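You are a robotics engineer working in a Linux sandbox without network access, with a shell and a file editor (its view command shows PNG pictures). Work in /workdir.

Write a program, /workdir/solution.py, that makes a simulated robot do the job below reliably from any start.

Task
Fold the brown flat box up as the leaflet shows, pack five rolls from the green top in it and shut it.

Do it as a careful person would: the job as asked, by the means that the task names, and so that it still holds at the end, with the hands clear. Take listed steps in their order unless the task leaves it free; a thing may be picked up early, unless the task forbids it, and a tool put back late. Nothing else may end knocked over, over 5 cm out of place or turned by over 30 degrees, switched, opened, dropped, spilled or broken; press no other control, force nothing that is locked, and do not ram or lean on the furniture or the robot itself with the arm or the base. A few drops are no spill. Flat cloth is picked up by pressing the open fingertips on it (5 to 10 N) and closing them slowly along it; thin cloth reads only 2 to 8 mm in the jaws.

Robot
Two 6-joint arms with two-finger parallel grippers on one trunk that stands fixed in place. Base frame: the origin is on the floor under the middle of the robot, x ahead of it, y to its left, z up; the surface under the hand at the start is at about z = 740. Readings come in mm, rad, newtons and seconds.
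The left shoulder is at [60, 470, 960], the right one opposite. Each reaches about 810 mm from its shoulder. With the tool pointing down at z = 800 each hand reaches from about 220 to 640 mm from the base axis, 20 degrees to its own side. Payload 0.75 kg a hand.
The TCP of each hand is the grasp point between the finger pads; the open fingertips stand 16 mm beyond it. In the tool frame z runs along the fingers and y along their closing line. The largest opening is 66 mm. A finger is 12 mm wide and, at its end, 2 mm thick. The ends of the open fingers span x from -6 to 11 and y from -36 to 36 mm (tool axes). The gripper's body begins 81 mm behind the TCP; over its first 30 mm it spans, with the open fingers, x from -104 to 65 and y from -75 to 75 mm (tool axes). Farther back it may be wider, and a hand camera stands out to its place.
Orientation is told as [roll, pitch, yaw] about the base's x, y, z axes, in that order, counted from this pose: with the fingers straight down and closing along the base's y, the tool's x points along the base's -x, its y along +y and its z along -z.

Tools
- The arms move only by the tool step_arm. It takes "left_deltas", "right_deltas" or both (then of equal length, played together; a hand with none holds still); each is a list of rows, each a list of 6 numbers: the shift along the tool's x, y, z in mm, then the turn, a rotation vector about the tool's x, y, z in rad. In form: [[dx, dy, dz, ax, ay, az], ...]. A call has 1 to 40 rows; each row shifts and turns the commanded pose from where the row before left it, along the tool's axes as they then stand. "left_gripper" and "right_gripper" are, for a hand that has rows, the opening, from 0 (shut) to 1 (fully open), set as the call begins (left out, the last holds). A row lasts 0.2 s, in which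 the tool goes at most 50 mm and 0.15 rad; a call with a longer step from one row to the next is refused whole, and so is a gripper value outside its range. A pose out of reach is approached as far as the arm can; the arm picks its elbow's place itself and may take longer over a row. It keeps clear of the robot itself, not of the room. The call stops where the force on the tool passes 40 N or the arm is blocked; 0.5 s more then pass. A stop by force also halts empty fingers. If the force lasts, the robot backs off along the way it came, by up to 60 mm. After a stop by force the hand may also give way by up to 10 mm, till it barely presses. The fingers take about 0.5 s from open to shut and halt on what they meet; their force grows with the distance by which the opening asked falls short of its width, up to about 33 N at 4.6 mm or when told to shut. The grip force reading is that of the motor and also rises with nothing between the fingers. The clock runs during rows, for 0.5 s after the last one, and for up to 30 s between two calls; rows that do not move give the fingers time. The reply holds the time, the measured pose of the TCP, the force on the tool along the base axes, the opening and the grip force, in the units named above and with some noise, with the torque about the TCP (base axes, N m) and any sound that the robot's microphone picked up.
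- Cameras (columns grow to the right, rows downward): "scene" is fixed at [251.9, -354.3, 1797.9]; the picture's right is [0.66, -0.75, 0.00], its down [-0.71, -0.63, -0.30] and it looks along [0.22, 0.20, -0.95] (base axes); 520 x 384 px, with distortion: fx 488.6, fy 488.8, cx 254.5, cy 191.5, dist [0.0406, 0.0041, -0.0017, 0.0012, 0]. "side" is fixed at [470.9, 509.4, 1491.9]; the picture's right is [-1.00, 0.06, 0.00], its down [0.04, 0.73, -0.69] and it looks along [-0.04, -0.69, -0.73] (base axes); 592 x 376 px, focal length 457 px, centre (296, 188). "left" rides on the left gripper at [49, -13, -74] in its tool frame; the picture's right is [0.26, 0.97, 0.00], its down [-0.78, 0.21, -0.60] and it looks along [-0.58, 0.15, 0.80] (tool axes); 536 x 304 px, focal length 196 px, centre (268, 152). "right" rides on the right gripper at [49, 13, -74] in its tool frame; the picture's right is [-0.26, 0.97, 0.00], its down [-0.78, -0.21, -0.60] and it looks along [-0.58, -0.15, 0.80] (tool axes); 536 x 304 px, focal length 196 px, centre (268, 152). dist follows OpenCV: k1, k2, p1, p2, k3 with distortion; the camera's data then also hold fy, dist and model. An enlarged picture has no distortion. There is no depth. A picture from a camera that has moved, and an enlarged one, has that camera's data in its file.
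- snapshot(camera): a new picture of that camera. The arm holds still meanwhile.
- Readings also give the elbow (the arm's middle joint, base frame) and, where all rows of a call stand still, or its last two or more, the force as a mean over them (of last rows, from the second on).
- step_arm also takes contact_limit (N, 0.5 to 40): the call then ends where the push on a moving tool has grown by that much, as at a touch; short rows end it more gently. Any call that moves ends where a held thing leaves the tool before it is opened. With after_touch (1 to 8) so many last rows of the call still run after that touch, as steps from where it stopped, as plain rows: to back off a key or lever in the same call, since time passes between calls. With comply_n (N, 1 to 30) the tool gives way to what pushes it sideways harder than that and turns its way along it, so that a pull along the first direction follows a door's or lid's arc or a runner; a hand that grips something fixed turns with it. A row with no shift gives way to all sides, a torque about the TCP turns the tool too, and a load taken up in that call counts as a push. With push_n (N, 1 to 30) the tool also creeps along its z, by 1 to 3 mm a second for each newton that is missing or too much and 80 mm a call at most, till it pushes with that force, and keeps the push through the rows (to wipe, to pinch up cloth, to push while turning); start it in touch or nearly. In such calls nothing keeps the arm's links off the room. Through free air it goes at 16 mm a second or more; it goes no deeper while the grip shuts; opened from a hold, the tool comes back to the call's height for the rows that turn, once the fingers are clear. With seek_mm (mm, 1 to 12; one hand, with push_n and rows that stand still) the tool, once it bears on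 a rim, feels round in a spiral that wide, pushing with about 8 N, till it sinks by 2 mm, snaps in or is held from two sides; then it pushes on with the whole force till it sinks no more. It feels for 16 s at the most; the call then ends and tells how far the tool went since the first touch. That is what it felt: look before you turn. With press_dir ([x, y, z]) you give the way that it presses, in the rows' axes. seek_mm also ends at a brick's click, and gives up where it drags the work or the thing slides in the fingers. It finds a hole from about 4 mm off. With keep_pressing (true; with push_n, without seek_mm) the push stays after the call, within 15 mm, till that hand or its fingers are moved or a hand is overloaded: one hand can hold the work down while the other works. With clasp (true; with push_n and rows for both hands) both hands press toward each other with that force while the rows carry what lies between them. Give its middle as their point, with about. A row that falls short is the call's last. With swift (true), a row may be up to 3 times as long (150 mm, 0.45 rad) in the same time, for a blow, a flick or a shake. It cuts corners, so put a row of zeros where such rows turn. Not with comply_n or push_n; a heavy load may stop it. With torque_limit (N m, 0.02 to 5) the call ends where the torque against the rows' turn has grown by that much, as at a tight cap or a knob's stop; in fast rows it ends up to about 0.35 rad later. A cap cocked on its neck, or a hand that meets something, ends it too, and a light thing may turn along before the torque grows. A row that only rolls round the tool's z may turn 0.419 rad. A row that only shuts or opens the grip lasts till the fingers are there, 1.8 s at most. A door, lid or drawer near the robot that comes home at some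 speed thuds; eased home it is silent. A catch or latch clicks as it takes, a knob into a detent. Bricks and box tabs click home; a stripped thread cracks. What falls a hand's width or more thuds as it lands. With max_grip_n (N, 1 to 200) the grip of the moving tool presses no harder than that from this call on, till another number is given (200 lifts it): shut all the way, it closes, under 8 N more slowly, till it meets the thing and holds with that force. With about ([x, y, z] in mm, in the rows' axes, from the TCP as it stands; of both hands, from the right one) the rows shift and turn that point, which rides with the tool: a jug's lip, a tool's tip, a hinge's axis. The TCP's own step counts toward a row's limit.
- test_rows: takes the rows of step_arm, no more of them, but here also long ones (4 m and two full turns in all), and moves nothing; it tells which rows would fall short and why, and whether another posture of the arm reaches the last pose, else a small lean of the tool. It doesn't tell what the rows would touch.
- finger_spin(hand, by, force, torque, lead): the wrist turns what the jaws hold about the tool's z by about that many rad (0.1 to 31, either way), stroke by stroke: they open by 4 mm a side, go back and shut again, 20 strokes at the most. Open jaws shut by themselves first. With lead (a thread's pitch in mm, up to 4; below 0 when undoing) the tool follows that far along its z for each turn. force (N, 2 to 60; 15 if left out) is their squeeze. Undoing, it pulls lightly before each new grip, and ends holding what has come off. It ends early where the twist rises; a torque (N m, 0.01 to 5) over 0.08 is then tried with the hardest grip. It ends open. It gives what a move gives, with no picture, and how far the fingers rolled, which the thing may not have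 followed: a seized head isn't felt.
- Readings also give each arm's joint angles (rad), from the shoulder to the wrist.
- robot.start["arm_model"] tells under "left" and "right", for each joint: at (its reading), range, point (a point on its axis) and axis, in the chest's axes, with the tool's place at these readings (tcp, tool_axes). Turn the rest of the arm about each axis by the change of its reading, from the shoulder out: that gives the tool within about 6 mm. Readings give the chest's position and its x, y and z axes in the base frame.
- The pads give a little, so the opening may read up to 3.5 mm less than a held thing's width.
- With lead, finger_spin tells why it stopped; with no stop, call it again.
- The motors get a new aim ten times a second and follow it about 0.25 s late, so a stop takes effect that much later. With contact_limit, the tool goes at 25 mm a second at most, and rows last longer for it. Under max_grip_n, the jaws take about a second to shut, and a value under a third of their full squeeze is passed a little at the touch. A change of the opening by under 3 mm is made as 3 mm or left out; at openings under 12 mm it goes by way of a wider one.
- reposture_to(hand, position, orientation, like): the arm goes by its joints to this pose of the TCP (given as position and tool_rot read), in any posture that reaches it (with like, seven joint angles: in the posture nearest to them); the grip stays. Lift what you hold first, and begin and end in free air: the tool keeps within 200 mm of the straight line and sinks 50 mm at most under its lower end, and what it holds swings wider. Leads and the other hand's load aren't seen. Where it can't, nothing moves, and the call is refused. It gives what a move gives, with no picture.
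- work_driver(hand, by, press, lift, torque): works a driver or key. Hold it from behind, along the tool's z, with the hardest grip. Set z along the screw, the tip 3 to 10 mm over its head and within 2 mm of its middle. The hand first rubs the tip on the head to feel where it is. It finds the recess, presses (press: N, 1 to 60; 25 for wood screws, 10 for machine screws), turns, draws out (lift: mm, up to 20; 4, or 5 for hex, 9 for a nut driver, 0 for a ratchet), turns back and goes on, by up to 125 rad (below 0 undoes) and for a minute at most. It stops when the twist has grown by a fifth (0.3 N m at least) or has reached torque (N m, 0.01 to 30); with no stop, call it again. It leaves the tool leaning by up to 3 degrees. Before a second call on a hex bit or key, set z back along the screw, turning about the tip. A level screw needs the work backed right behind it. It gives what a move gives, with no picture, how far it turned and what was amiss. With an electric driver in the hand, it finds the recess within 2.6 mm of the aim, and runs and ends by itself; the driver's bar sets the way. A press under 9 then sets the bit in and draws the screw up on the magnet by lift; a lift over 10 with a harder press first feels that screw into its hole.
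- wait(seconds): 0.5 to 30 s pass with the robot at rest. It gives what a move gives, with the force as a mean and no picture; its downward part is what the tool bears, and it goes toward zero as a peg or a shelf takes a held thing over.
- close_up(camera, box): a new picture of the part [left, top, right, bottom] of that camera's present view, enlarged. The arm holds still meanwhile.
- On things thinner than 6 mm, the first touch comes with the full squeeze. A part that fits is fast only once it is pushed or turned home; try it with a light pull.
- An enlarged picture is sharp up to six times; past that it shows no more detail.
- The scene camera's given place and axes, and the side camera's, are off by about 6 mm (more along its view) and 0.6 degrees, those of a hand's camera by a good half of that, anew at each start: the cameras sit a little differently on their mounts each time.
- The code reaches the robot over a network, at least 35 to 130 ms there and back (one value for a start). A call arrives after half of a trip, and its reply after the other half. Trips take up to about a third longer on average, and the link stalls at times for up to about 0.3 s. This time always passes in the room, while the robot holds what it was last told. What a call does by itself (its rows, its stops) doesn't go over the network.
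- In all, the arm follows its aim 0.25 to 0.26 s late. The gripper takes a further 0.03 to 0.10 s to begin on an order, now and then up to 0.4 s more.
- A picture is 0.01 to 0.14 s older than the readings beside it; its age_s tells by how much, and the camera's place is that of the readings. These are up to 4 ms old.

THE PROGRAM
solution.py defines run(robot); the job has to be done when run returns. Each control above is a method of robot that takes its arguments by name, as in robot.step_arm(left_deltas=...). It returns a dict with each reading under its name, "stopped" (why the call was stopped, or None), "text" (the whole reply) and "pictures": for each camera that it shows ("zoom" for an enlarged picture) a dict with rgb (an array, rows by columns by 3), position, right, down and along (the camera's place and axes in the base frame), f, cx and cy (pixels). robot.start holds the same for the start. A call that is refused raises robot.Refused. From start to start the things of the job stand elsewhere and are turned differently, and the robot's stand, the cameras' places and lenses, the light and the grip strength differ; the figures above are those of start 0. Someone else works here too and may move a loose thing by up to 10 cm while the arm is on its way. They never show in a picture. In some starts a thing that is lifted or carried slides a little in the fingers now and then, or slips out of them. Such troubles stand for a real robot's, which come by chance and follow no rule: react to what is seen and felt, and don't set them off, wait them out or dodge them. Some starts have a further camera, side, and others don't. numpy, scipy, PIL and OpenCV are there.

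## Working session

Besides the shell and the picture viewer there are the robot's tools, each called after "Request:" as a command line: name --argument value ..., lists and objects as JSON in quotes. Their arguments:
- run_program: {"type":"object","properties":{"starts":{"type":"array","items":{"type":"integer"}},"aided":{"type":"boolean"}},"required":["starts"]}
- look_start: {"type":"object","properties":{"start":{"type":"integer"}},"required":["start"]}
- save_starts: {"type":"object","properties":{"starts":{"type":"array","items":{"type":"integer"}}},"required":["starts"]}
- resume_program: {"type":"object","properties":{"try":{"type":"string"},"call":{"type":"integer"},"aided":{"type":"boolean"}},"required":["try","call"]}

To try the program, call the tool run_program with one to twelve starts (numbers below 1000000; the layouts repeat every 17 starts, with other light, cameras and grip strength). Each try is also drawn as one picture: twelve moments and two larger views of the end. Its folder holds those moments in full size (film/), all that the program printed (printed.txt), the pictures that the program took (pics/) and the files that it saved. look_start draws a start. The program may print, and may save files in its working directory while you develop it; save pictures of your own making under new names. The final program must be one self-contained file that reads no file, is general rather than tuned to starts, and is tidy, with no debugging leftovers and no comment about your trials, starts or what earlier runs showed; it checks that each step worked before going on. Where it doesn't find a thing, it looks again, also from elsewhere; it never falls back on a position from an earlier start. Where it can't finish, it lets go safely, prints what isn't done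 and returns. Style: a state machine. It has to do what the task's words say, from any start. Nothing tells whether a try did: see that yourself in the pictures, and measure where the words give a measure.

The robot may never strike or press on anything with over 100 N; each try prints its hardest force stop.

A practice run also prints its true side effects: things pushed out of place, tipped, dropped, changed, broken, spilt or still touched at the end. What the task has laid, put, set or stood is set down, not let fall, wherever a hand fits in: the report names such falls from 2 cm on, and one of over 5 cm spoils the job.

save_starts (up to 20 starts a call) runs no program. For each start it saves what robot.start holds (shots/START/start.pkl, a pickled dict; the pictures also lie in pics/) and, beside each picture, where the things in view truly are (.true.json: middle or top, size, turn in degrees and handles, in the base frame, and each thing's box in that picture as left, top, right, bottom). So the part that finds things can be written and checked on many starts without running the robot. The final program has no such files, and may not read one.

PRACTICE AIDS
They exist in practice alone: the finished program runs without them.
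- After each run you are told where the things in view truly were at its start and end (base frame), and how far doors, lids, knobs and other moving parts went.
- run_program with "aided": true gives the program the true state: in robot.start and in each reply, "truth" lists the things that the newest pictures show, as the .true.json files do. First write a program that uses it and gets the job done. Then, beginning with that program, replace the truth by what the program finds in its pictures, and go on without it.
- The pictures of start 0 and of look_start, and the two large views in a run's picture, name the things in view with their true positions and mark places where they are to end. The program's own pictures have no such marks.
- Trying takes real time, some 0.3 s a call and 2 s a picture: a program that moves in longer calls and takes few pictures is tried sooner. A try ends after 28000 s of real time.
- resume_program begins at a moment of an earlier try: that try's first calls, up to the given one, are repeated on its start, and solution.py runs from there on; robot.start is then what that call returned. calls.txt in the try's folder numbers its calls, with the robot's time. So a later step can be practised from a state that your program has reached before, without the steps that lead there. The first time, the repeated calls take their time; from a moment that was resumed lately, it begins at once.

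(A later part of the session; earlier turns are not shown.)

```bash
cd /workdir; cat src/5_moves.py; cat src/x1.py
```

```text
# ----------------------------------------------------------------------------------------------------------- moves

PRESSED = -0.5
MOST_ROLL = 47
PAD_SLOPE = 5.0
BACK_SLOPE = 24.7
FLAP_ALONG = {"near side": 0, "far side": -45, "near wing": -227, "far wing": -245, "tuck": 0, "rim": 0}


def up(mm):
    return shift(0, 0, mm)


def span(length, pin, fold, roll):
    """With the inner fingertip `pin` before the crease: the opening at which the outer finger meets the flap, and
    how far up its pad the flap's edge is."""
    over = length * sin(fold - roll) - pin * sin(roll) - HALF * cos(roll)
    if fold - roll > 90 - PAD_SLOPE:
        return (pin * sin(fold) + HALF + HALF * cos(fold)) / sin(fold - roll), over
    reach = (length * cos(fold) + pin) * cos(roll) + (length * sin(fold) - HALF) * sin(roll)
    return reach + HALF * sin(fold - roll) - sin(PAD_SLOPE) * over, over


def rest_after(fold):
    """Where a crease springs back to from a fold."""
    return max(0.59 * (fold - 15), 0.0)


class FlapPass:
    """One pass of one hand over a flap: the inner finger pins the card, the outer one rolls the flap up and over."""

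    def __init__(self, across, name):
        self.across, self.hand, self.name = across, across.hand, name
        self.length = FLAP_LENGTH[name]
        self.start = max(self.hand.world.fold(name), 0.0)
        extent = span(self.length, 0, self.start, 0)[0]
        self.pin = min(61 - extent, 12 if self.start < 8 else 0.8 * self.length)
        self.width = min(extent + self.pin + 5, OPEN)
        self.roll = np.interp(self.start, (6, 10, 30), (-2.4, -1.5, 1))

    def over(self, height=None):
        if height is None:
            height = max(self.length * sin(self.start) + 14, 30)
        return self.across.inner(vec(-self.pin, 0, height), self.roll, self.width)

    def lean(self):
        """The lean along the crease that keeps the wrist from lying straight as the hand rolls."""
        def bend(lean):
            poses = (self.across.inner(vec(-20, 0, 30), roll, 2, lean) for roll in range(25, 53, 7))
            return min(0.4, *(0 if (q := joints_for(self.hand.name, pose)) is None else q[4] for pose in poses))
        return max((0, 10, -10), key=lambda lean: bend(lean) - abs(lean) * 1e-3)

    def land(self):
        hand, share = self.hand, np.interp(self.start, (6, 10, 30), (0.25, 0.45, 0.5))
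        hand.move([self.over()], settle=1)
        hand.move([self.over(5)], step=15, settle=2, tolerance=0.8)
        hand.send(hand.plan([self.over(0)], 4, 0.1)
                  + hand.plan([self.over(PRESSED)], 0.3, 0.1, 14, -self.across.side * self.width * share))

    def fold(self, last):
        """Folds the flap toward `last` as far as this hold allows; gives how far that is."""
        hand, across, length, start = self.hand, self.across, self.length, self.start
        side, lean = across.side, self.lean()
        outward = unit((across.frame[:3, 3] - SHOULDER[hand.name])[:2]) @ across.frame[:2, 0]
        press = np.interp(outward, (-0.7, 0, 0.7), (12, 15, 19))
        tip, pin, pull, first = self.pin, self.pin, 0.0, []
        if start < 38:
            hand.set_width(self.width - 14, rows=1, grip=8)
            tip, pin, pull = -across.inner_tip()[0], hand.width + 0.5 - span(length, 0, start, 0)[0], 3.0
            first = hand.plan([across.inner(vec(-tip - pull, 0, PRESSED), self.roll, hand.width)], 2, 0.025,
                              press, -side * hand.width / 4)
        over = span(length, pin, start, 0)[1]
        most = next((roll for roll in range(MOST_ROLL, 20, -3)
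                     if spare_reach(hand.name, across.inner(vec(-tip - 6, 0, 0), roll, 15, lean)) > 12), 20)
        rolls = np.linspace(0, most, 48)
        folds = [a + min(math.degrees(math.asin(min((over + pin * sin(a) + HALF * cos(a)) / length, 1))), 80)
                 for a in rolls]
        end = last if folds[-1] - most > 43 else min(folds[-1], last)
        pad = most + PAD_SLOPE
        while span(length, pin, end, most)[0] < 3 or (
                end > 140 and (length * cos(end) + pin) * cos(pad) + (length * sin(end) - HALF) * sin(pad) < 0):
            end -= 1

        def at(fold):
            roll = np.interp(fold, folds, rolls)
            width = span(length, pin, fold, roll)[0]
            point = vec(-tip - pull * (1 + min((fold - start) / 40, 1)), 0, PRESSED)
            return across.inner(point, roll, width, lean * np.clip((roll - 12) / 20, 0, 1)), width

        stops = np.linspace(start, end, math.ceil((end - start) / 22) + 1)
        for a, b in zip(stops, stops[1:]):
            width, press = at(b)[1], max(press - max(hand.force - 30, 0) - 1.5 * (a > 60), 6)
            path = hand.plan([at(fold)[0] for fold in np.linspace(a, b, 4)[1:]], 4, 0.035 if a < 25 else 0.06,
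                             press, -side * width / 2)
            try:
                hand.send(first + path, max(width - (6 if b < 100 else 1.5), 0), 9 if b < 70 else 13)
            except Setback:
                end = (a + b) / 2
                break
            first = []
        tip, pull = -across.inner_tip()[0], 0.0
        hand.push([at(end)[0]], press=4, at=-side * hand.width / 2)
        back = max(rest_after(end), start) - 6
        for fold in np.linspace(end, back, math.ceil((end - back) / 24) + 1)[1:]:
            pose, width = at(fold)
            hand.push([pose], width + 1, FULL_GRIP, step=8, twist=0.1, press=3, at=-side * width / 2)
        hand.send(hand.plan([up(3) @ pose], 2, 0.1) + hand.plan([up(length + 14) @ pose], 25, 0.1))
        return end


class EarPass:
    """One pass of one hand over an ear: the inner finger pins the base, the outer one draws the ear up to it."""

    def __init__(self, hand, name):
        self.hand, self.name, self.start = hand, name, hand.world.fold(name)
        self.signs = vec(1 if "far" in name else -1, 1 if "front" in name else -1, 1)
        self.last, radius = (119, 31) if self.start < 36 else (141, 43)
        self.pin = self.signs * (106.5, 78.2, HALF) + radius * self.way(self.last)
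        self.first = max(filter(self.straddles, range(-120, 90)), default=-50)
        turns = {}
        for self.side in (1, -1):
            turns[self.side] = max(hand.wrist_turn(self.pose(way, 30)) for way in (self.first, self.last - 90))
        self.side = min(turns, key=turns.get)

    def way(self, angle):
        return self.signs * (-sin(angle), cos(angle), 0)

    def ear(self, fold):
        return panel_frames({**self.hand.world.folds(), self.name: fold})[self.name]

    def straddles(self, way):
        """Whether the outer finger comes down beside the ear when the open jaws point this way."""
        tip = self.pin + 64 * self.way(way) + 49 * EZ
        _, along, inward = apply(inverse(self.ear(self.start)), tip) * self.signs
        return inward < -11 and 5 < along - 78.2 < 45

    def pose(self, way, width, height=PRESSED, roll=5):
        x = self.way(way)
        base = self.hand.world.box() @ frame(np.column_stack([x, np.cross(EZ, x), EZ]), self.pin)
        return jaws(base, self.side, height * EZ, roll, width)

    def over(self, height):
        return self.pose(self.first, 64, height, 3)

    def at(self, fold):
        """The way the jaws point and their opening when the outer finger has the ear at this fold."""
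        way = min((fold + self.last) / 2 - 90, self.first + fold - self.start)
        face = level_grid((109.7, 78.2), (157.8, 138), 2, -HALF).reshape(-1, 3) * self.signs
        into = inverse(self.pose(way, 0)) @ self.hand.world.box() @ self.ear(fold)
        x, y, z = apply(into, face[on_panel(self.name, face)]).T
        back = TIP[2] - z
        on_pad = (back > 0) & (x > -2.1 - 0.35 * back) & (x < 7.2 + 0.22 * back)
        return way, float(np.clip((self.side * y - sin(PAD_SLOPE) * back)[on_pad].max(initial=0), 2, 64))

    def fold(self):
        hand, rest = self.hand, rest_after(self.last - 5)
        hand.move([self.over(60)], settle=1)
        hand.send(hand.plan([self.over(4)], 15, 0.1) + hand.plan([self.over(0)], 3, 0.1)
                  + hand.plan([self.over(PRESSED)], 0.3, 0.1, 11, -self.side * 32))
        press = 13
        for fold in [*np.linspace(self.start, self.last, 5)[1:], self.last, *np.linspace(self.last, rest - 4, 4)[1:]]:
            way, width = self.at(fold)
            press = max(press - max(hand.force - 22, 0) / 2, 5)
            hand.push([self.pose(way, width)], width, 20, step=4, press=press, at=-self.side * width / 2)
        hand.send(hand.plan([self.pose(way, width, 3)], 2, 0.1) + hand.plan([self.pose(way, width, 75)], 20, 0.1))
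        return rest


SHUT_FINGERS = np.array([(x * (4.65 + (0.22 if x > 0 else 0.35) * t), y * (3.1 + 0.46 * t), -t)
                         for x in (-1, 1) for y in (-1, 1) for t in range(0, 61, 3)])


def ear_pose(hand, name, fold, height, spin, gap=0.0):
    """Shut fingers against the outer face of an ear that stands at this fold, leaning away from the other hand."""
    s, e = (1 if "far" in name else -1), (1 if "front" in name else -1)

    def way(angle):
        return vec(-s * sin(angle), e * cos(angle), 0)

    point, normal = vec(s * 106.5, e * 78.2, height) + 45 * way(fold), way(fold - 90)
    box = hand.world.box()
    lean = turn_deg(EY, -s * np.interp(fold, (70, 140), (0, 16)))
    pose = box @ about(point, lean) @ pointing(point, -90 * e, 24, spin)
    pose = within_reach(hand.name, pose, 19)
    if pose is None:
        raise Setback(f"the {name} is out of reach")
    fingers = SHUT_FINGERS @ (inverse(box) @ pose)[:3, :3].T
    clear = (-fingers[fingers[:, 2] + height < WALL] @ normal).max(initial=8.0)
    return frame(pos=box[:3, :3] @ normal * (clear + HALF + gap)) @ pose


def lip_point(front, lip, r, off=0.0):
    """A point on the outer face of the rim and inner wall, r from the rim's crease (the front crease's frame)."""
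    return (WALL * xz(front) + RIM * xz(front + min(0.75 * lip, 90)) + (r - RIM) * xz(front + lip)
            + (HALF + off) * xz(front + lip - 90))


def front_folds(front, lip):
    rim = min(0.75 * lip, 82)
    return {"front": front, "rim": rim, "inner": lip - rim}


def side_pose(box, name, r, fold, out=0.0, lift=0.0):
    """The right hand astride a side wall, r from its crease, leaning to the back."""
    s = 1 if "far" in name else -1
    tip = vec(s * (106.5 + r * cos(fold) + out), -25, r * sin(fold) + lift)
    return box @ about(tip, turn_deg(EY, s * (90 - fold))) @ pointing(tip, 90, 25, 180)


def paddle(across, back, lid, at=134.0, width=OPEN):
    """The back of the inner finger under the lid, `at` from its crease."""
    roll = -45
    end = WALL * xz(back) + LID * xz(back + lid) + HALF * xz(back + lid - 90)
    tip = end - (LID - at) * xz(max(back + lid, 90 + BACK_SLOPE + roll))
    return across.inner(tip + 3.1 * xz(roll) * np.clip((160 - back - lid) / 50, 0, 1), roll, width)


def poke(across, y, z, roll=-50):
    """Shut fingertips that come from before the front wall, at a point of the box's middle plane."""
    return across.inner(vec(y - 81.6, 0, z - HALF) + 3.1 * xz(roll), roll, 0)


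def tuck_face(rise, fold, r, off=0.0):
    """y and z of a point on the tuck flap's outer face, with the lid risen by an angle from shut."""
    way = rise - fold
    return (vec(-81.6 + LID * cos(rise), 54.2 + LID * sin(rise)) + r * vec(cos(way), sin(way))
            + (HALF + off) * vec(-sin(way), cos(way)))


def roll_hold(hand, point, tilt, others, floor=TABLE_Z, fits=None):
    """The pose in which a hand, so much tilted, has a roll with its fingers clear of the other rolls, or None."""
    if np.linalg.norm(point - SHOULDER[hand][:2]) > 600 + HAND * sin(tilt):
        return None
    outward = bearing(point - SHOULDER[hand][:2])
    for toward in outward + np.array(sorted(range(-85, 91, 5), key=abs)):
        pose = pointing(vec(*point, floor + 13), toward, tilt) @ shift(0, 0, 6)
        fingers = apply(pose, [(TIP[0], side * 39, 8) for side in (1, -1)])[:, :2]
        if (all(np.linalg.norm(fingers - other, axis=1).min() > ROLL_RADIUS + 15 for other in others)
                and (fits is None or fits(pose)) and all(is_handy(hand, up(z) @ pose) for z in (0, 65))):
            return pose
    return None


def clear_of_walls(box, pose):
    """Whether the open fingers stay off the walls of the box as the tool comes straight down to a pose."""
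    fingers = apply(inverse(box) @ pose, [finger_section(side, 62, back) for side in (1, -1) for back in (0, 25, 48)])
    return (np.abs(fingers[..., 0]) < 106).all() and (np.abs(fingers[..., 1] + 2.5) < 75).all()
def experiment(job):
    hand=job.right; name='near side'
    for grip,press,pull,dr in ((8,15.5,3,0),(14,19,3,0),(8,15.5,3,-1.5),(8,15.5,0,0)):
        across = Across(hand, name, 0)
        job.look_from(hand, across.inner(vec(-45, 0, 110), 0, OPEN) @ shift(80, 0, 0), options_for(name), 10)
        job.world.expect({name:0},1)
        work = FlapPass(across, name)
        hand.move([work.over(70), work.over()], work.width); job.observe(hand, slack=0.5)
        work = FlapPass(across, name); work.roll+=dr; work.land()
        log('VARIANT',grip,press,pull,dr)
        hand.set_width(work.width - 14, rows=1, grip=grip)
        tip=-across.inner_tip()[0]; side=across.side; w=hand.width
        hand.push([across.inner(vec(-tip - pull, 0, PRESSED), work.roll, w)],step=2,twist=0.025,press=press,at=-side*w/4)
        for roll in (0,2,4,6,8):
            hand.push([across.inner(vec(-tip - pull, 0, PRESSED), roll, w)],54,grip+1,step=4,twist=0.035,press=press,at=-side*w/2)
            T=inverse(across.frame)@hand.pose; log('    tips',apply(T,TIP-side*hand.width/2*EY),apply(T,TIP+side*hand.width/2*EY),np.degrees(hand.q-hand.aim))
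        hand.push([across.inner(vec(-tip, 0, PRESSED), 0, w)],66,200); hand.move([work.over(70)])
```

```bash
cd /workdir; sed -n 316,392p src/6_job.py; cat src/4_rig.py; cat src/dev.py
```

```text
        self.hold_side("far side")
        self.let_side_go("far side")
        self.world.expect({**LOCKED, **front_folds(90, 82)}, 3)
        self.observe(self.right)
        for fold, roll, r, press in ((92, -25, 38, 4), (112, -20, 40, 6), (130, -12, 43, 7), (145, -5, 47, 7),
                                     (156, 0, 51, 7), (168, 2, 52, 5), (180, 2, 52, 4)):
            point = lip_point(90, fold, r) + 3 * xz(roll) * np.clip((150 - fold) / 40, 0, 1)
            width = (HALF - point[0]) / cos(roll)
            hand.push([across.inner(point, roll, width)], width if fold < 180 else 0, FULL_GRIP, step=4, twist=0.06,
                      press=press, at=-across.side * width / 2 * (fold < 150))
        self.world.expect(LOCKED, 2)

    def click_tabs(self, along):
        """Squeezes the two front walls together and rocks them until the tabs have clicked into the base."""
        hand = self.left
        across = Across(hand, "front", along, -22)

        def pose(width, height, roll):
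            return across.middle(vec(-3.5, 0, height), roll, width)

        if hand.clicks < 2:
            hand.set_width(36, grip=FULL_GRIP)
            hand.move([pose(36, 22, -6)], step=15, settle=1)
            hand.set_width(0, rows=3)
        for roll in (0, 5, 10, 15, 18):
            if hand.clicks < 2:
                hand.push([pose(10, 22, roll)], twist=0.03, press=6)
        hand.push([pose(10, 22, 0)], press=2)
        hand.set_width(40)
        hand.move([pose(40, 80, 0)])

    def check_front(self):
        front, lip = self.look_at_front()
        if front < 84 or lip < 150:
            raise Setback("the front wall has not locked")
        self.world.expect(LOCKED, 1)

    # ---- rolls

    def hold_for(self, hand, point, tilt, others):
        """The pose in which a hand has a roll at a point of the top or of the box, or None."""
        if not self.in_box(point):
            return roll_hold(hand.name, point, tilt, others)
        return roll_hold(hand.name, point, tilt, others, TABLE_Z + CARD,
                         lambda pose: clear_of_walls(self.world.box(), pose))

    def plan_carry(self, hand, roll, spots, others):
        """The least tilted poses in which to take a roll and to put it on the first of the spots within reach."""
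        for tilt in range(0, 41, 4):
            take = self.hold_for(hand, roll, tilt, others)
            for spot in () if take is None else spots:
                put = self.hold_for(hand, spot, tilt, others)
                if put is not None:
                    return take, put, spot
        raise Setback("a roll cannot be carried to its place")

    def carry(self, hand, roll, spots, others, lift):
        """Takes a roll, lifts it by so much and sets it down on one of the spots; gives that spot."""
        for _ in range(4):
            aimed, take = roll, self.plan_carry(hand, roll, spots, others)[0]
            hand.travel(up(55 if self.in_box(roll) else 45) @ take, OPEN, above=100)
            seen = [found for found in find_rolls(hand.look(), aimed - 110, aimed + 110, take[2, 3] - 23, 1.0)
                    if all(np.linalg.norm(found - other) > 25 for other in others)]
            if not seen:
                raise Setback("a roll is not where it was")
            roll = min(seen, key=lambda found: np.linalg.norm(found - aimed))
            if np.linalg.norm(roll - aimed) < 20:
                break
        take, put, spot = self.plan_carry(hand, roll, spots, others)
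        hand.move([up(22) @ take], settle=1, tolerance=2)
        hand.move([take], step=15, settle=1)
        hand.set_width(0)
        if not 48 < hand.width < 57:
            raise Setback("the roll is not in the jaws")
        hand.taken_at = take
        hand.travel(up(lift) @ put, above=lift + 23, settle=1, tolerance=2)
        self.set_down(hand, put)
# ------------------------------------------------------------------------------------------------------------ arms

LEVER = vec(450, 450, 350, 200, 200, 40)
STIFFNESS = vec(43, 265, 227, 10.4, 37, 10.4) * 1e3
FULL_GRIP = 200


def pose_read(reading, hand):
    rot = Rotation.from_euler("xyz", reading[hand + "_tool_rot"]).as_matrix() @ DOWN
    return frame(rot, reading[hand + "_position"])


def row_of(a, b):
    d = inverse(a) @ b
    return [float(x) for x in (*d[:3, 3], *rotvec_of(d[:3, :3]))]


class Hand:
    """One arm with its gripper and camera. It is led by its joints, ahead of them by what their friction takes."""

    def __init__(self, name, robot, world):
        self.name, self.robot, self.world = name, robot, world
        self.read(robot.start)
        self.learned = {1: np.zeros(6), -1: np.zeros(6)}
        self.taken_at, self.clicks, self.other = None, 0, None
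        self.start_here()
        picture = robot.start["pictures"][name]
        self.given_mount, self.fitted_mount = inverse(self.reading) @ View(name, picture).given, None
        self.view(picture)

    def read(self, reading):
        self.reading = pose_read(reading, self.name)
        listed = np.delete(reading[self.name + "_joint angles"], 2)
        q = joints_for(self.name, self.reading, listed)
        self.q = listed if q is None or abs(listed[4]) < 0.1 else q
        self.width = reading[self.name + "_width"]
        self.force = np.linalg.norm(reading[self.name + "_ft_force"])

    def start_here(self):
        self.sent, self.aim = self.reading, self.q.copy()
        self.way, self.lag, self.run_up, self.press = np.zeros(6), np.zeros(6), np.zeros(6), 0.0

    def drop_plans(self):
        """Forgets what was planned and not played."""
        commanded = joints_for(self.name, self.sent, self.q)
        self.aim, self.press = self.q.copy(), 0.0
        self.lag = np.zeros(6) if commanded is None else np.clip(self.q - commanded, -0.03, 0.03)

    @property
    def pose(self):
        return self.world.tool(self.name, self.q)

    @property
    def goal(self):
        return self.world.tool(self.name, self.aim)

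    def joints(self, pose):
        offset = self.world.x[JOINT_OFFSET[self.name]]
        q = joints_for(self.name, pose, self.aim + offset)
        if q is None:
            raise Setback(f"a pose is out of the {self.name} hand's reach")
        return q - offset

    def wrist_turn(self, pose):
        """How far the last joint is turned at a pose; large where it is out of reach."""
        q = joints_for(self.name, pose)
        return 9.0 if q is None else abs(q[5])

    def friction_lag(self, q, way):
        behind = apply(arm_frames(self.name, q)[-1], vec(0, 0, -90))
        reach = np.linalg.norm((behind - SHOULDER[self.name])[:2])
        forward = vec(-4, -17, -6, -3, -7, -4) * 1e-3 + self.learned[1]
        backward = vec(3, max(12 + 0.1 * (reach - 280), 12), 10, 4, 3, 3) * 1e-3 + self.learned[-1]
        return np.where(way > 0, forward, backward)

    def plan(self, poses, step=30.0, twist=0.11, press=0.0, at=0.0):
        """Commands that carry the tool through true poses, at last pressing down with a point of its closing line."""
        commands, self.run_up = [], np.zeros(6)
        poses = spaced([self.goal] + list(poses), step, twist)
        for pose, push in zip(poses, np.linspace(self.press, press, len(poses) + 1)[1:]):
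            q = self.joints(pose)
            dq = q - self.aim
            way = np.where(np.abs(dq) < 1e-6, self.way, np.sign(dq))
            self.run_up = np.where(way == self.way, self.run_up, 0) + np.abs(dq)
            self.lag += np.clip(self.friction_lag(q, way) - self.lag, -8 * np.abs(dq), 8 * np.abs(dq))
            self.aim, self.way = q, way
            wrench = np.concatenate([-push * EZ, np.cross(pose[:3, :3] @ (TIP + at * EY), -push * EZ)])
            lead = jacobian(self.name, q).T @ wrench / STIFFNESS
            lead[1] *= np.interp(self.lag[1], (-0.01, 0.02), (1.0, 1.35))
            commands.append(arm_frames(self.name, q - self.lag + lead)[-1])
        self.press = press
        return commands

    def correction(self):
        """The next command that takes up what is left of the joints' misses."""
        miss = self.aim - self.q
        for j in np.flatnonzero(np.abs(miss) * LEVER > 0.5):
            way = np.sign(miss[j])
            ahead = self.q[j] - (self.aim[j] - self.lag[j])
            usual = self.friction_lag(self.aim, np.full(6, way))[j]
            if way != self.way[j] or way * (ahead - usual) > 0.004:
                self.lag[j] = usual + way * 0.002
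            else:
                self.lag[j] -= 0.8 * miss[j]
            self.way[j] = way
        return arm_frames(self.name, self.aim - self.lag)[-1]

    def send(self, commands, width=None, grip=None):
        """Plays commands, with an opening in mm and a limit on the grip in N."""
        orders = {} if grip is None else {"max_grip_n": grip}
        if width is not None:
            orders[self.name + "_gripper"] = float(np.clip(width / OPEN, 0, 1))
        while commands:
            commands = spaced([self.sent] + commands, 48, 0.14)
            part, commands = commands[:40], commands[40:]
            orders[self.name + "_deltas"] = [row_of(a, b) for a, b in zip([self.sent] + part, part)]
            reply = self.robot.step_arm(**orders)
            self.read(reply)
            self.sent = part[-1]
            self.clicks += str(reply.get("heard", "")).count("click")
            if any("out of reach" in key for key in reply):
                self.reset_commands(reply)
                raise Setback(f"the {self.name} hand fell short of a pose")
            if reply["stopped"]:
                row, kept = re.search(r"row (\d+)", reply["stopped"]), self.other.sent
                self.other.read(reply)
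                self.sent, self.other.sent = self.reading, self.other.reading
                if not ("left the tool" in reply["stopped"] and row) or self.taken_at is not None:
                    self.other.start_here()
                    self.start_here()
                    raise Setback(reply["stopped"])
                commands = part[int(row.group(1)) - 1:] + commands
                if self.other.press or self.other.width < 20:
                    self.other.send([kept])

    def reset_commands(self, reply):
        """Makes the commanded pose that of the readings again."""
        self.start_here()
        self.read(self.robot.reposture_to(hand=self.name, position=list(reply[self.name + "_position"]),
                                          orientation=list(reply[self.name + "_tool_rot"])))

    def push(self, poses, width=None, grip=None, settle=0, tolerance=1.0, **way):
        """Goes through poses, in touch with something or not, and corrects the last up to `settle` times."""
        self.send(self.plan(poses, **way), width, grip)
        self.settle(settle, tolerance)

    def move(self, poses, width=None, grip=None, settle=0, tolerance=1.0, **way):
        """Goes through poses in free air, and learns from the miss how the joints lag."""
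        self.send(self.plan(poses, **way), width, grip)
        for j in np.flatnonzero(self.run_up > 0.02):
            self.learned[int(self.way[j])][j] += 0.4 * np.clip(self.q[j] - self.aim[j], -0.015, 0.015)
        self.settle(settle, tolerance)

    def settle(self, times, tolerance):
        for _ in range(times):
            mm, degrees = apart(self.goal @ shift(*TIP), self.pose @ shift(*TIP))
            if mm < tolerance and degrees < tolerance / 2:
                return
            self.send([self.correction()])

    def set_width(self, width, rows=2, grip=None):
        self.send([self.sent] * rows, width, grip)

    def travel(self, goal, width=None, above=110.0, then=(), **way):
        """Goes up, across and down to a pose, turning the wrist the way that keeps it off its stops."""
        a, b = self.pose, goal.copy()
        a[2, 3], b[2, 3] = max(a[2, 3], TABLE_Z + above), max(b[2, 3], TABLE_Z + above)
        a, b = (pose if (near := within_reach(self.name, pose, 6)) is None else near for pose in (a, b))
        qa = self.joints(a) + self.world.x[JOINT_OFFSET[self.name]]
        qb = joints_for(self.name, b)
        if qb is None:
            raise Setback(f"a pose is out of the {self.name} hand's reach")
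        if abs(qb[3]) > 2:
            qb = joints_for(self.name, b, np.zeros(6))
        path = [frame(arm_frames(self.name, qa + k * (qb - qa))[-1][:3, :3], a[:3, 3] + k * (b - a)[:3, 3])
                for k in np.linspace(0, 1, 7)]
        path = [pose if (near := within_reach(self.name, pose, 5)) is None else near for pose in path]
        grip = FULL_GRIP if self.taken_at is None else None
        self.move(path + [goal, *then], width, grip, step=45, twist=0.13, **way)

    def view(self, picture):
        view = View(self.name, picture)
        if self.fitted_mount is None and self.width > OPEN - 4:
            self.fitted_mount = fit_mount(view, self.given_mount, self.width)
        q = joints_for(self.name, view.given @ inverse(self.given_mount), self.q)
        view.joints = self.q.copy() if q is None or abs(self.q[4]) < 0.1 else q
        view.mount = self.given_mount if self.fitted_mount is None else self.fitted_mount
        view.pose = self.world.camera(view)
        return view

    def look(self):
        view = self.view(self.robot.snapshot(camera=self.name)["pictures"][self.name])
        view.hide(view.pose @ inverse(view.mount), self.width)
        view.hide(self.other.pose, self.other.width)
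        return view


def jaws(base, side, point, roll, width, lean=0.0):
    """Jaws that close along a frame's x, with the inner fingertip at a point and the outer one rolled up."""
    rot = turn_deg(-EY, roll) @ turn_deg(EX, lean) @ np.column_stack([side * EY, side * EX, -EZ])
    return base @ frame(rot, point - rot @ (TIP - side * width / 2 * EY))


class Across:
    """Poses of a hand whose jaws close across one of the box's creases, in that crease's frame."""

    def __init__(self, hand, name, along=0.0, lean=0.0):
        self.hand, self.local, self.lean = hand, crease_frame(name, along), lean
        turns = {}
        for self.side in (1, -1):
            upright = within_reach(hand.name, self.inner(vec(0, 0, 20), 0, OPEN, 0))
            turns[self.side] = 9.0 if upright is None else hand.wrist_turn(upright)
        self.side = min(turns, key=turns.get)

    @property
    def frame(self):
        return self.hand.world.box() @ self.local

    def inner(self, point, roll, width, lean=None):
        return jaws(self.frame, self.side, point, roll, width, self.lean if lean is None else lean)

    def middle(self, point, roll, width, lean=None):
        return self.inner(point - width / 2 * xz(roll), roll, width, lean)

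    def outer(self, point, roll, width=OPEN, lean=None):
        return self.inner(point - width * xz(roll), roll, width, lean)

    def inner_tip(self):
        return apply(inverse(self.frame) @ self.hand.pose, TIP - self.side * self.hand.width / 2 * EY)
# ================= DEV HOOKS =================
import sys,pickle,base64,zlib,time,traceback,copy
np.set_printoptions(linewidth=200,suppress=True,precision=1)
SHORT={'right side':'near side','left side':'far side','right front ear':'near front ear','left front ear':'far front ear','right back ear':'near back ear','left back ear':'far back ear','front wall':'front','wall top':'rim','inner wall':'inner','back wall':'back','lid':'lid','lid flap':'tuck','right lid wing':'near wing','left lid wing':'far wing'}
def truth(reply):
    out={}
    for t in reply.get('truth',None) or []:
        n=t['name']
        if n=='brown flat box': out['box']=(*t['centre'],(t['yaw']+360)%360-180,t['tilt'])
        elif 'now' in t and n.startswith('brown'): out[SHORT.get(n[15:],n[15:])]=t['now']
        elif n=='roll': out.setdefault('rolls',[]).append((*t['centre'],t.get('tilt',0)))
    return out
def brief(n): return ''.join(w[0] for w in n.split()).upper() if ' ' in n else n
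LOGF=open('log.txt','w'); LOOKF=open('looks.pkl','wb'); MARKS={}; G={}
def log(*a): print(*a,file=LOGF); LOGF.flush()
def where():
    f=sys._getframe(2); names=[]
    while f and len(names)<2:
        n=f.f_code.co_name
        if n not in ('send','push','move','settle','set_width','travel','g','dev_send','look','observe','look_from','dev_see','wrapped','<lambda>','scene_view'): names.append(f'{n}:{f.f_lineno}')
        f=f.f_back
    return names[0]
def tline(tr):
    b=tr.get('box')
    return ' '.join(f'{brief(k)}={v:.0f}' for k,v in sorted(tr.items()) if k not in('box','rolls') and abs(v)>0.6)+(f' box {b[0]:.0f} {b[1]:.0f} {b[3]:.0f}'+(f' UP {b[2]:.0f} {b[4]}' if b[2]>742 or b[4]>1 else '') if b else '')
class Counted:
    def __init__(self,robot,n=0): self._r=robot; self.n=n; self.start=robot.start; self.Refused=robot.Refused; self.last=robot.start; self.picture=None
    def __getattr__(self,k):
        f=getattr(self._r,k)
        def g(**kw):
            self.n+=1
            r=self.last=f(**kw)
            if 'left_ft_force' in r:
                if r['stopped']: log('   stop; forces before',G.get('F'),'after',r['left_ft_force'],r['right_ft_force'])
                G['F']=r['left_ft_force'],r['right_ft_force']
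            if k in('snapshot','close_up'): self.picture=list(r['pictures'].values())[0]
            if k=='step_arm':
                name='left' if 'left_deltas' in kw else 'right'; job=G['job']; hand=getattr(job,name)
                q=joints_for(name,pose_read(r,name),hand.aim); q=hand.q if q is None else q
                B=inverse(job.world.box()); T=B@job.world.tool(name,q); w=r[name+'_width']
                tip=apply(T,TIP); miss=tip-apply(B@hand.goal,TIP); F=B[:3,:3]@np.array(r[name+'_ft_force'])
                f0=lambda v:','.join(f'{x:.0f}' for x in v)
                extra=' '.join(f'[{kk[:60]}: {str(v)[:75]}]' for kk,v in r.items() if (kk not in self.start and kk!='truth' and 'joints allow' not in kk and 'mean force' not in kk and 'stops so far' not in kk and 'stopped in' not in kk) or (kk=='stopped' and v))
                log(f"{self.n} {r['t']:.0f}s {where()} {name[0].upper()}{len(kw[name+'_deltas'])} tip {f0(tip)} miss {f0(miss)} w{w:.0f} g{r[name+'_grasp_force']:.0f} F{f0(F)} |",tline(truth(r)),extra)
            return r
        return g
_see=World.see
def dev_see(self,view,options=(),reach=12):
    R=G['robot']; tr=truth(R.last); before=dict(x=self.x.copy(),cov=self.cov.copy()); t0=time.time()
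    ok=_see(self,view,options,reach); f=self.folds(); b=tr.get('box')
    p={k:(cv2.imencode('.png',np.ascontiguousarray(v[:,:,::-1]))[1] if k=='rgb' else v) for k,v in R.picture.items()}
    pickle.dump(dict(n=R.n,where=where(),name=view.name,picture=p,hidden=np.packbits(view.hidden),joints=view.joints,mount=getattr(view,'mount',None),options=list(options),reach=reach,truth=tr,ok=ok,after=self.x.copy(),**before),LOOKF); LOOKF.flush()
    errs=' '.join(f'{brief(k)}={f[k]:.0f}/{tr[k]:.0f}' for k in HINGES if k in tr and (abs(f[k]-tr[k])>3 or (options and k in options[0]))) if tr else ' '.join(f'{brief(k)}={v:.0f}' for k,v in f.items() if abs(v)>0.6)
    log(f"{R.n} SEE {view.name} {where()} {'ok' if ok else 'FAIL'} clash {outline_clash(view,self.box_in(view),panel_frames(f)):.2f} {time.time()-t0:.1f}s box",
        f'{self.x[0]:.0f} {self.x[1]:.0f} {math.degrees(self.x[2]):.1f}', 'err',vec(self.x[0]-b[0],self.x[1]-b[1],math.degrees(self.x[2])-b[3]) if b else '',errs)
    if OPTS.get('truth') and tr:
        bad={k:tr[k] for k in HINGES if k in tr and abs(f[k]-tr[k])>5}
        if bad or not ok:
            self.x,self.cov=before['x'],before['cov']
            self.expect({k:tr[k] for k in HINGES if k in tr and (abs(tr[k]-self.fold(k))>2 or k in bad)},1.0)
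            if b and not ok and view.name!='scene':
                for i,(v,s) in enumerate(((b[0],3),(b[1],3),(math.radians(b[3]),0.02))): self.reset(i,v,s)
            ok2=_see(self,view,(),reach); log('    truth used',list(bad),ok2); ok=ok2 or bool(b)
    return ok
World.see=dev_see
def snapshot_job(job):
    d={k:v for k,v in job.__dict__.items() if k not in('robot','world','left','right','scene','pinning')}
    hands={h.name:{k:v for k,v in h.__dict__.items() if k not in('robot','world','other')} for h in (job.left,job.right)}
    scene={k:v for k,v in job.scene.__dict__.items() if not(isinstance(v,np.ndarray) and v.size>100)}
    return copy.deepcopy(dict(job=d,hands=hands,world=job.world.__dict__,scene=scene,pinning=job.pinning.name if job.pinning else None))
def restore_job(m,robot):
    job=Job.__new__(Job); job.__dict__.update(m['job']); job.robot=robot; job.world=World(); job.world.__dict__.update(m['world'])
    for n,d in m['hands'].items():
        h=Hand.__new__(Hand); h.__dict__.update(d); h.robot,h.world=robot,job.world; h.__dict__.setdefault("taken_at",None); setattr(job,n,h)
    job.left.other,job.right.other=job.right,job.left
    job.scene=View.__new__(View); job.scene.__dict__.update(m['scene']); job.pinning=getattr(job,m['pinning']) if m['pinning'] else None
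    return job
def fingerprint(r):
    if 'right_position' in r: return np.array([*r['left_position'],*r['right_position'],r['t']])
    p=list(r['pictures'].values())[0]; return np.array([*p['position'],p['f'],p['cx'],p['cy'],p['rgb'].mean()])
def mark(label,state=None):
    key=f"{label}.{G['robot'].n}"; MARKS[key]=dict(snapshot_job(G['job']),call=G['robot'].n,state=state or label,print=fingerprint(G['robot'].last))
    pickle.dump(MARKS,open('marks.pkl','wb')); log('=== MARK',key,f"real {time.time()-G['t0']:.0f}")
class Enough(Exception): pass
def wrap_state(name):
    f=getattr(Job,name)
    def wrapped(self):
        mark(name)
        if name==OPTS.get('stop'): raise Enough()
        try: return f(self)
        except (Setback,G['robot'].Refused) as e:
            log('!!! SETBACK',name,e,' <- '.join(f'{x.name}:{x.lineno}' for x in traceback.extract_tb(e.__traceback__)[:0:-1]))
            G['setbacks']=G.get('setbacks',0)+1
            if G['setbacks']>int(OPTS.get('setbacks',99)): raise Enough()
            raise
    setattr(Job,name,wrapped)
def shot(name,centre=(0,0,30),half=190):
    job=G['job']; job.scene_view(apply(job.world.box(),[np.array(centre)+half*vec(np.cos(a),np.sin(a),0) for a in np.arange(0,6.28,0.5)]))
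    cv2.imwrite(name+'.png',G['robot'].picture['rgb'][:,:,::-1]); log('SHOT',name,tline(truth(G['robot'].last)),np.round(truth(G['robot'].last).get('rolls',[])).tolist())
real_run=run
def run(robot):
    G['t0']=time.time()
    for n in STEPS: wrap_state(n)
    if STATE and robot.start.get("t",1)>0:
        m=min(pickle.loads(zlib.decompress(base64.b64decode(STATE))),key=lambda m:np.abs(m.get('print',0)-fingerprint(robot.start)).sum()); R=G['robot']=Counted(robot,m['call']); job=restore_job(m,R); state=OPTS.get('state',m['state'])
    else:
        R=G['robot']=Counted(robot); job=Job(R); state='survey'
    G['job']=job
    try:
        if 'experiment' in globals(): experiment(job)
        else: real_run(R,job,state)
    except Enough: pass
    except Exception: log(traceback.format_exc()[-700:]); print(traceback.format_exc()[-300:])
    shot('end'); log('END real',round(time.time()-G['t0']),'offsets',*(np.degrees(job.world.x[s]) for s in JOINT_OFFSET.values()))
    print('calls',R.n,'setbacks',G.get('setbacks',0)); print(' '*2600)
```

```bash
cd /workdir; cat src/1_geometry.py src/3_world.py
```

```text
"""Folds a flat mailer box, packs five rolls into it and shuts it.

The box's frame has its origin under the middle of the base panel. Its x runs to the "far" side wall and its y to the
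front wall. Folds are in degrees from flat, lengths in mm.
"""
import collections
import contextlib
import copy
import math
import re

import cv2
import numpy as np
from scipy.spatial.transform import Rotation


class Setback(Exception):
    """A step did not go as it should."""


# ---------------------------------------------------------------------------------------------------------- frames

DOWN = np.diag([-1.0, 1.0, -1.0])
EX, EY, EZ = np.eye(3)
TABLE_Z = 740.0


def vec(*xs):
    return np.array(xs, float)


def unit(v):
    return np.asarray(v, float) / np.linalg.norm(v)


def sin(degrees):
    return math.sin(math.radians(degrees))


def cos(degrees):
    return math.cos(math.radians(degrees))


def xz(degrees):
    return vec(cos(degrees), 0, sin(degrees))


def bearing(v):
    return math.degrees(math.atan2(v[1], v[0]))


def turn(rotvec):
    return cv2.Rodrigues(np.asarray(rotvec, float))[0]


def turn_deg(axis, degrees):
    return turn(unit(axis) * math.radians(degrees))


def rotvec_of(rot):
    return Rotation.from_matrix(rot).as_rotvec()


def frame(rot=None, pos=None):
    t = np.eye(4)
    if rot is not None:
        t[:3, :3] = rot
    if pos is not None:
        t[:3, 3] = pos
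    return t


def inverse(t):
    return frame(t[:3, :3].T, -t[:3, :3].T @ t[:3, 3])


def apply(t, points):
    return np.asarray(points, float) @ t[:3, :3].T + t[:3, 3]


def about(point, rot):
    point = np.asarray(point, float)
    return frame(rot, point - rot @ point)


def shift(*xyz):
    return frame(pos=vec(*xyz))


def nudge(x):
    return frame(turn(x[3:6]), x[:3])


def on_table(x, y, yaw=0.0):
    return frame(turn(EZ * yaw), vec(x, y, TABLE_Z))


def between(a, b, t):
    return frame(a[:3, :3] @ turn(t * rotvec_of(a[:3, :3].T @ b[:3, :3])), a[:3, 3] + t * (b[:3, 3] - a[:3, 3]))


def apart(a, b):
    """Distance and angle between two poses."""
    d = inverse(a) @ b
    return np.linalg.norm(d[:3, 3]), math.degrees(np.linalg.norm(rotvec_of(d[:3, :3])))


def spaced(poses, step, twist):
    """The path through the poses, without the first, in steps of at most so many mm and rad."""
    out = []
    for a, b in zip(poses, poses[1:]):
        mm, degrees = apart(a, b)
        n = max(1, math.ceil(max(mm / step, math.radians(degrees) / twist) - 1e-6))
        out += [between(a, b, (i + 1) / n) for i in range(n)]
    return out


# ------------------------------------------------------------------------------------------------------------- box

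CARD, HALF = 2.7, 1.35
WALL, RIM, LID = 52.9, 7.0, 153.8
FLAP_LENGTH = {"near side": 53.2, "far side": 53.2, "near wing": 44.7, "far wing": 44.7, "tuck": 45.1, "rim": 57.5}
ROLL_RADIUS, ROLL_HEIGHT, ROLLS = 27.0, 20.0, 5


def mirrored(half):
    return half + [(-x, y) for x, y in reversed(half)]


def make_panels():
    """For each panel of the flat blank: its parent, a point of its crease, the crease's axis and its outline."""
    panels = {
        "base": (None, (0, 0), (1, 0), mirrored([(106.5, -81.6), (106.5, 81.6)])),
        "front": ("base", (0, 81.6), (1, 0), mirrored([(108.0, 81.6), (108.0, 134.5)])),
        "rim": ("front", (0, 134.5), (1, 0), mirrored([(103.8, 134.5), (103.8, 141.5)])),
        "inner": ("rim", (0, 141.5), (1, 0), mirrored([(103.6, 141.5), (100.9, 192.0)])),
        "back": ("base", (0, -81.6), (-1, 0), mirrored([(106.6, -134.4), (106.6, -81.6)])),
        "lid": ("back", (0, -134.4), (-1, 0), mirrored([(102.6, -288.4), (102.6, -134.4)])),
        "tuck": ("lid", (0, -288.2), (-1, 0), mirrored([(85.8, -333.3), (97.6, -288.2)])),
    }
    wall = [(106.5, -79.0), (159.7, -79.0), (159.7, 79.0), (106.5, 79.0)]
    ear = [(109.7, 78.2), (157.7, 78.2), (157.7, 118.2), (147.7, 137.9), (109.7, 137.9)]
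    wing = [(102.2, -280.9), (146.9, -264.1), (146.9, -190.6), (138.1, -173.0), (129.2, -159.5), (120.2, -149.6),
            (111.3, -143.5), (102.2, -141.3)]
    for s, side in ((1, "far"), (-1, "near")):
        panels[side + " side"] = ("base", (s * 106.5, 0), (0, -s), [(s * x, y) for x, y in wall][::s])
        for e, end in ((1, "front"), (-1, "back")):
            outline = [(s * x, e * y) for x, y in ear][::s * e]
            panels[f"{side} {end} ear"] = (side + " side", (0, e * 78.2), (e, 0), outline)
        panels[side + " wing"] = ("lid", (s * 102.2, 0), (0, -s), [(s * x, y) for x, y in wing][::s])
    return panels


PANELS = make_panels()
HINGES = [name for name in PANELS if name != "base"]
CORNERS = {name: np.array([(x, y, z) for z in (-CARD / 2, CARD / 2) for x, y in panel[3]])
           for name, panel in PANELS.items()}


def panel_frames(folds):
    frames = {"base": shift(0, 0, CARD / 2)}
    for name in HINGES:
        parent, point, axis, _ = PANELS[name]
        frames[name] = frames[parent] @ about(vec(*point, 0), turn(vec(*axis, 0) * math.radians(folds.get(name, 0))))
    return frames


def carried_by(hinges):
    """The panels that move with these hinges."""
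    moving = set(hinges)
    for name in HINGES:
        if PANELS[name][0] in moving:
            moving.add(name)
    return moving


def crease_frame(name, along=0.0):
    """A frame on a crease of the flat blank: x points out over the flap, z up."""
    _, point, axis, _ = PANELS[name]
    a = vec(*axis, 0)
    return frame(np.column_stack([np.cross(EZ, a), -a, EZ]), vec(*point, CARD / 2) + np.abs(a) * along)


# ------------------------------------------------------------------------------------------------------------- arm

UPPER, FORE, HAND, CROOK, SHOULDER_STOP = 305.9, 300.0, 199.7, 0.1974, 1.2217
SHOULDER = {"left": vec(60, 470, 960), "right": vec(60, -470, 960)}
OPEN = 66.0
TIP = vec(2.6, 0, 16.0)


def arm_frames(hand, q):
    """Frames of the six links; the last is the TCP."""
    s = 1.0 if hand == "right" else -1.0
    t1 = frame(turn(EZ * s * q[0]), SHOULDER[hand])
    t2 = t1 @ frame(turn(EY * q[1]))
    t3 = t2 @ shift(UPPER * math.sin(CROOK), 0, UPPER * math.cos(CROOK)) @ frame(turn(EY * q[2]))
    t4 = t3 @ shift(0, 0, FORE) @ frame(turn(EZ * s * q[3]))
    t5 = t4 @ frame(turn(EY * q[4]))
    t6 = t5 @ frame(turn(EZ * s * q[5])) @ shift(0, 0, HAND)
    return t1, t2, t3, t4, t5, t6


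def wrist_from_shoulder(hand, tool):
    return tool[:3, 3] - HAND * tool[:3, 2] - SHOULDER[hand]


def joints_for(hand, tool, near=None):
    """Joint angles for a pose of the TCP, or None where it is out of reach."""
    s = 1.0 if hand == "right" else -1.0
    w = wrist_from_shoulder(hand, tool)
    d = np.linalg.norm(w)
    if not 60 < d < UPPER + FORE - 0.5:
        return None
    azimuth = math.atan2(w[1], w[0])
    lean = math.atan2(math.hypot(w[0], w[1]), w[2]) - math.acos((UPPER ** 2 + d * d - FORE ** 2) / (2 * UPPER * d))
    bend = math.pi - math.acos((UPPER ** 2 + FORE ** 2 - d * d) / (2 * UPPER * FORE))
    r = (turn(EZ * azimuth) @ turn(EY * (lean + bend))).T @ tool[:3, :3]
    pitch = math.acos(np.clip(r[2, 2], -1, 1))
    options = []
    for k in (1, -1):
        roll = math.atan2(k * r[1, 2], k * r[0, 2])
        spin = math.atan2(k * r[2, 1], -k * r[2, 0])
        options.append(vec(s * azimuth, lean - CROOK, bend + CROOK, s * roll, k * pitch, s * spin))
    if near is None:
        return options[0]
    return min(options, key=lambda q: np.abs(q - near)[3:].sum())


def jacobian(hand, q):
    """Shift and turn of the TCP for each radian of each joint."""
    s = 1.0 if hand == "right" else -1.0
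    links = arm_frames(hand, q)
    columns = []
    for link, axis in zip(links, (s * EZ, EY, EY, s * EZ, EY, s * EZ)):
        a = link[:3, :3] @ axis
        columns.append(np.concatenate([np.cross(a, links[-1][:3, 3] - link[:3, 3]), a]))
    return np.array(columns).T


def pointing(tip, toward=0.0, tilt=0.0, spin=0.0):
    """The tool with the middle of its fingertips at a point, tilted toward a bearing and spun round its own axis."""
    rot = turn_deg(EZ, toward) @ turn_deg(-EY, tilt) @ turn_deg(EZ, spin) @ DOWN
    return frame(rot, np.asarray(tip, float) - rot @ TIP)


def spare_reach(hand, tool):
    """How much farther the arm could stretch at a pose."""
    w = wrist_from_shoulder(hand, tool)
    d = np.linalg.norm(w)
    short = min(max(math.acos(w[2] / d) - CROOK - SHOULDER_STOP, 0), 1)
    return UPPER * math.cos(short) + math.sqrt(FORE ** 2 - (UPPER * math.sin(short)) ** 2) - d


def is_handy(hand, tool):
    """Whether the arm reaches a pose with some room and with its wrist bent."""
    return spare_reach(hand, tool) > 12 and joints_for(hand, tool)[4] > 0.15


def within_reach(hand, tool, spare=14.0):
    """The pose, tilted about its fingertips as far as the arm needs to get there."""
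    tip = apply(tool, TIP)
    axis = np.cross(tip - SHOULDER[hand], EZ)
    for tilt in range(0, 46):
        tilted = about(tip, turn_deg(axis, tilt)) @ tool
        if spare_reach(hand, tilted) > spare:
            return tilted
    return None
# ----------------------------------------------------------------------------------------------------------- world

PLACE = slice(0, 3)
FOLDS = slice(3, 17)
FIXED_CAMERA = {"scene": slice(17, 23), "side": slice(23, 29)}
JOINT_OFFSET = {"left": slice(29, 35), "right": slice(35, 41)}
PLAY = {"left": slice(41, 47), "right": slice(47, 53)}
MOUNT_TURN = {"left": slice(53, 56), "right": slice(56, 59)}
PLAY_SIGMA = vec(0.6, 0.6, 0.6, 0.002, 0.002, 0.002)


def fold_index(name):
    return FOLDS.start + HINGES.index(name)


class World:
    """Kalman estimate of the box's place and folds, of the arms' joint offsets and of the cameras' mounts."""

    def __init__(self):
        self.x, sigma = np.zeros(59), np.zeros(59)
        sigma[PLACE], sigma[FOLDS] = (30, 30, 0.1), 0.05
        for part in FIXED_CAMERA.values():
            sigma[part] = (6, 6, 10, 0.01, 0.01, 0.01)
        for hand in SHOULDER:
            sigma[JOINT_OFFSET[hand]] = (0.015, 0.015, 0.02, 0.04, 0.04, 0.04)
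            sigma[PLAY[hand]], sigma[MOUNT_TURN[hand]] = PLAY_SIGMA, 0.005
        self.cov = np.diag(sigma ** 2)

    def box(self, x=None):
        return on_table(*(self.x if x is None else x)[PLACE])

    def folds(self, x=None):
        return dict(zip(HINGES, (self.x if x is None else x)[FOLDS]))

    def fold(self, name):
        return self.x[fold_index(name)]

    def reset(self, index, value, sigma):
        self.x[index] = value
        self.cov[index, :] = self.cov[:, index] = 0
        self.cov[index, index] = sigma ** 2

    def expect(self, folds, sigma):
        for name, angle in folds.items():
            self.reset(fold_index(name), angle, sigma)

    def loosen(self, mm, degrees):
        self.cov[PLACE, PLACE] += np.diag(vec(mm, mm, math.radians(degrees)) ** 2)

    def moved_to(self, box):
        self.x[PLACE] = *box[:2, 3], math.radians(bearing(box[:, 0]))
        self.loosen(8, 3)

    def tool(self, hand, q, x=None):
        return arm_frames(hand, q + (self.x if x is None else x)[JOINT_OFFSET[hand]])[-1]

    def camera(self, view, x=None):
        x = self.x if x is None else x
        if view.name in FIXED_CAMERA:
            return view.given @ nudge(x[FIXED_CAMERA[view.name]])
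        return (self.tool(view.name, view.joints, x) @ nudge(x[PLAY[view.name]])
                @ about(TIP, turn(x[MOUNT_TURN[view.name]])) @ view.mount)

    def box_in(self, view, x=None):
        return inverse(self.camera(view, x)) @ self.box(x)

    def fit(self, view, x, reaches, panels):
        """The estimate and its covariance after fitting these panels' outline from x on; None without enough of it."""
        parts = [PLACE, FOLDS] + [table[view.name] for table in (FIXED_CAMERA, JOINT_OFFSET, PLAY, MOUNT_TURN)
                                  if view.name in table]
        steps, prior = np.diag(np.sqrt(np.diag(self.cov)) * 1e-3), np.linalg.inv(self.cov)
        for reach in reaches:
            placed, frames = self.box_in(view, x), panel_frames(self.folds(x))
            outline = Outline(view, placed, frames, reach, panels)
            if outline.count < 12:
                return None
            misfit, jac = outline.misfit(placed, frames), np.zeros((outline.count, len(x)))
            for part in parts:
                for i in np.flatnonzero(steps.diagonal()[part] > (1e-4 if part is FOLDS else 0)) + part.start:
                    y = x + steps[i]
                    moved = (placed, panel_frames(self.folds(y))) if part is FOLDS else (self.box_in(view, y), frames)
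                    jac[:, i] = (outline.misfit(*moved) - misfit) / steps[i, i]
            x, info = robust_step(misfit, jac, x, self.x, prior, max(reach / 4, 0.4), 0.5)
        cov = np.linalg.inv(info)
        return x, (cov + cov.T) / 2

    def see(self, view, options=(), reach=12):
        """Takes in a picture of the box, choosing among the options for unsure folds; tells whether the model fits it."""
        if view.name in PLAY:
            for i, sigma in enumerate(PLAY_SIGMA):
                self.reset(PLAY[view.name].start + i, 0.0, sigma)
        steady = [name for name in PANELS if not options or name not in carried_by(options[0])]
        x = (self.fit(view, self.x, [r for r in (40, 24, 12, 6) if r <= reach], steady) or [self.x])[0]
        trials = []
        for option in likely_folds(view, self.box_in(view, x), self.folds(x), options) if options else [{}]:
            trial, guess = copy.deepcopy(self), x.copy()
            trial.expect(option, 6.0)
            guess[FOLDS] = np.where([name in option for name in HINGES], trial.x[FOLDS], x[FOLDS])
            fitted = trial.fit(view, guess, (8, 4, 2, 1.5), PANELS)
            if fitted:
                seen = view, self.box_in(view, fitted[0]), panel_frames(self.folds(fitted[0]))
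                shown, lacking = edge_support(*seen)
                if outline_clash(*seen) < 0.25 and lacking < 0.4 * shown:
                    surprise = np.minimum(((fitted[0] - self.x)[FOLDS] / 15) ** 2, 10).sum()
                    trials.append((likeness(*seen) - surprise, fitted))
        if not trials:
            return False
        _, fitted = max(trials, key=lambda trial: trial[0])
        self.x, self.cov = fitted
        for name in options[0] if options else ():
            if self.cov[fold_index(name), fold_index(name)] > 9:
                self.expect({name: self.fold(name)}, 3.0)
        view.pose = self.camera(view)
        return True
```

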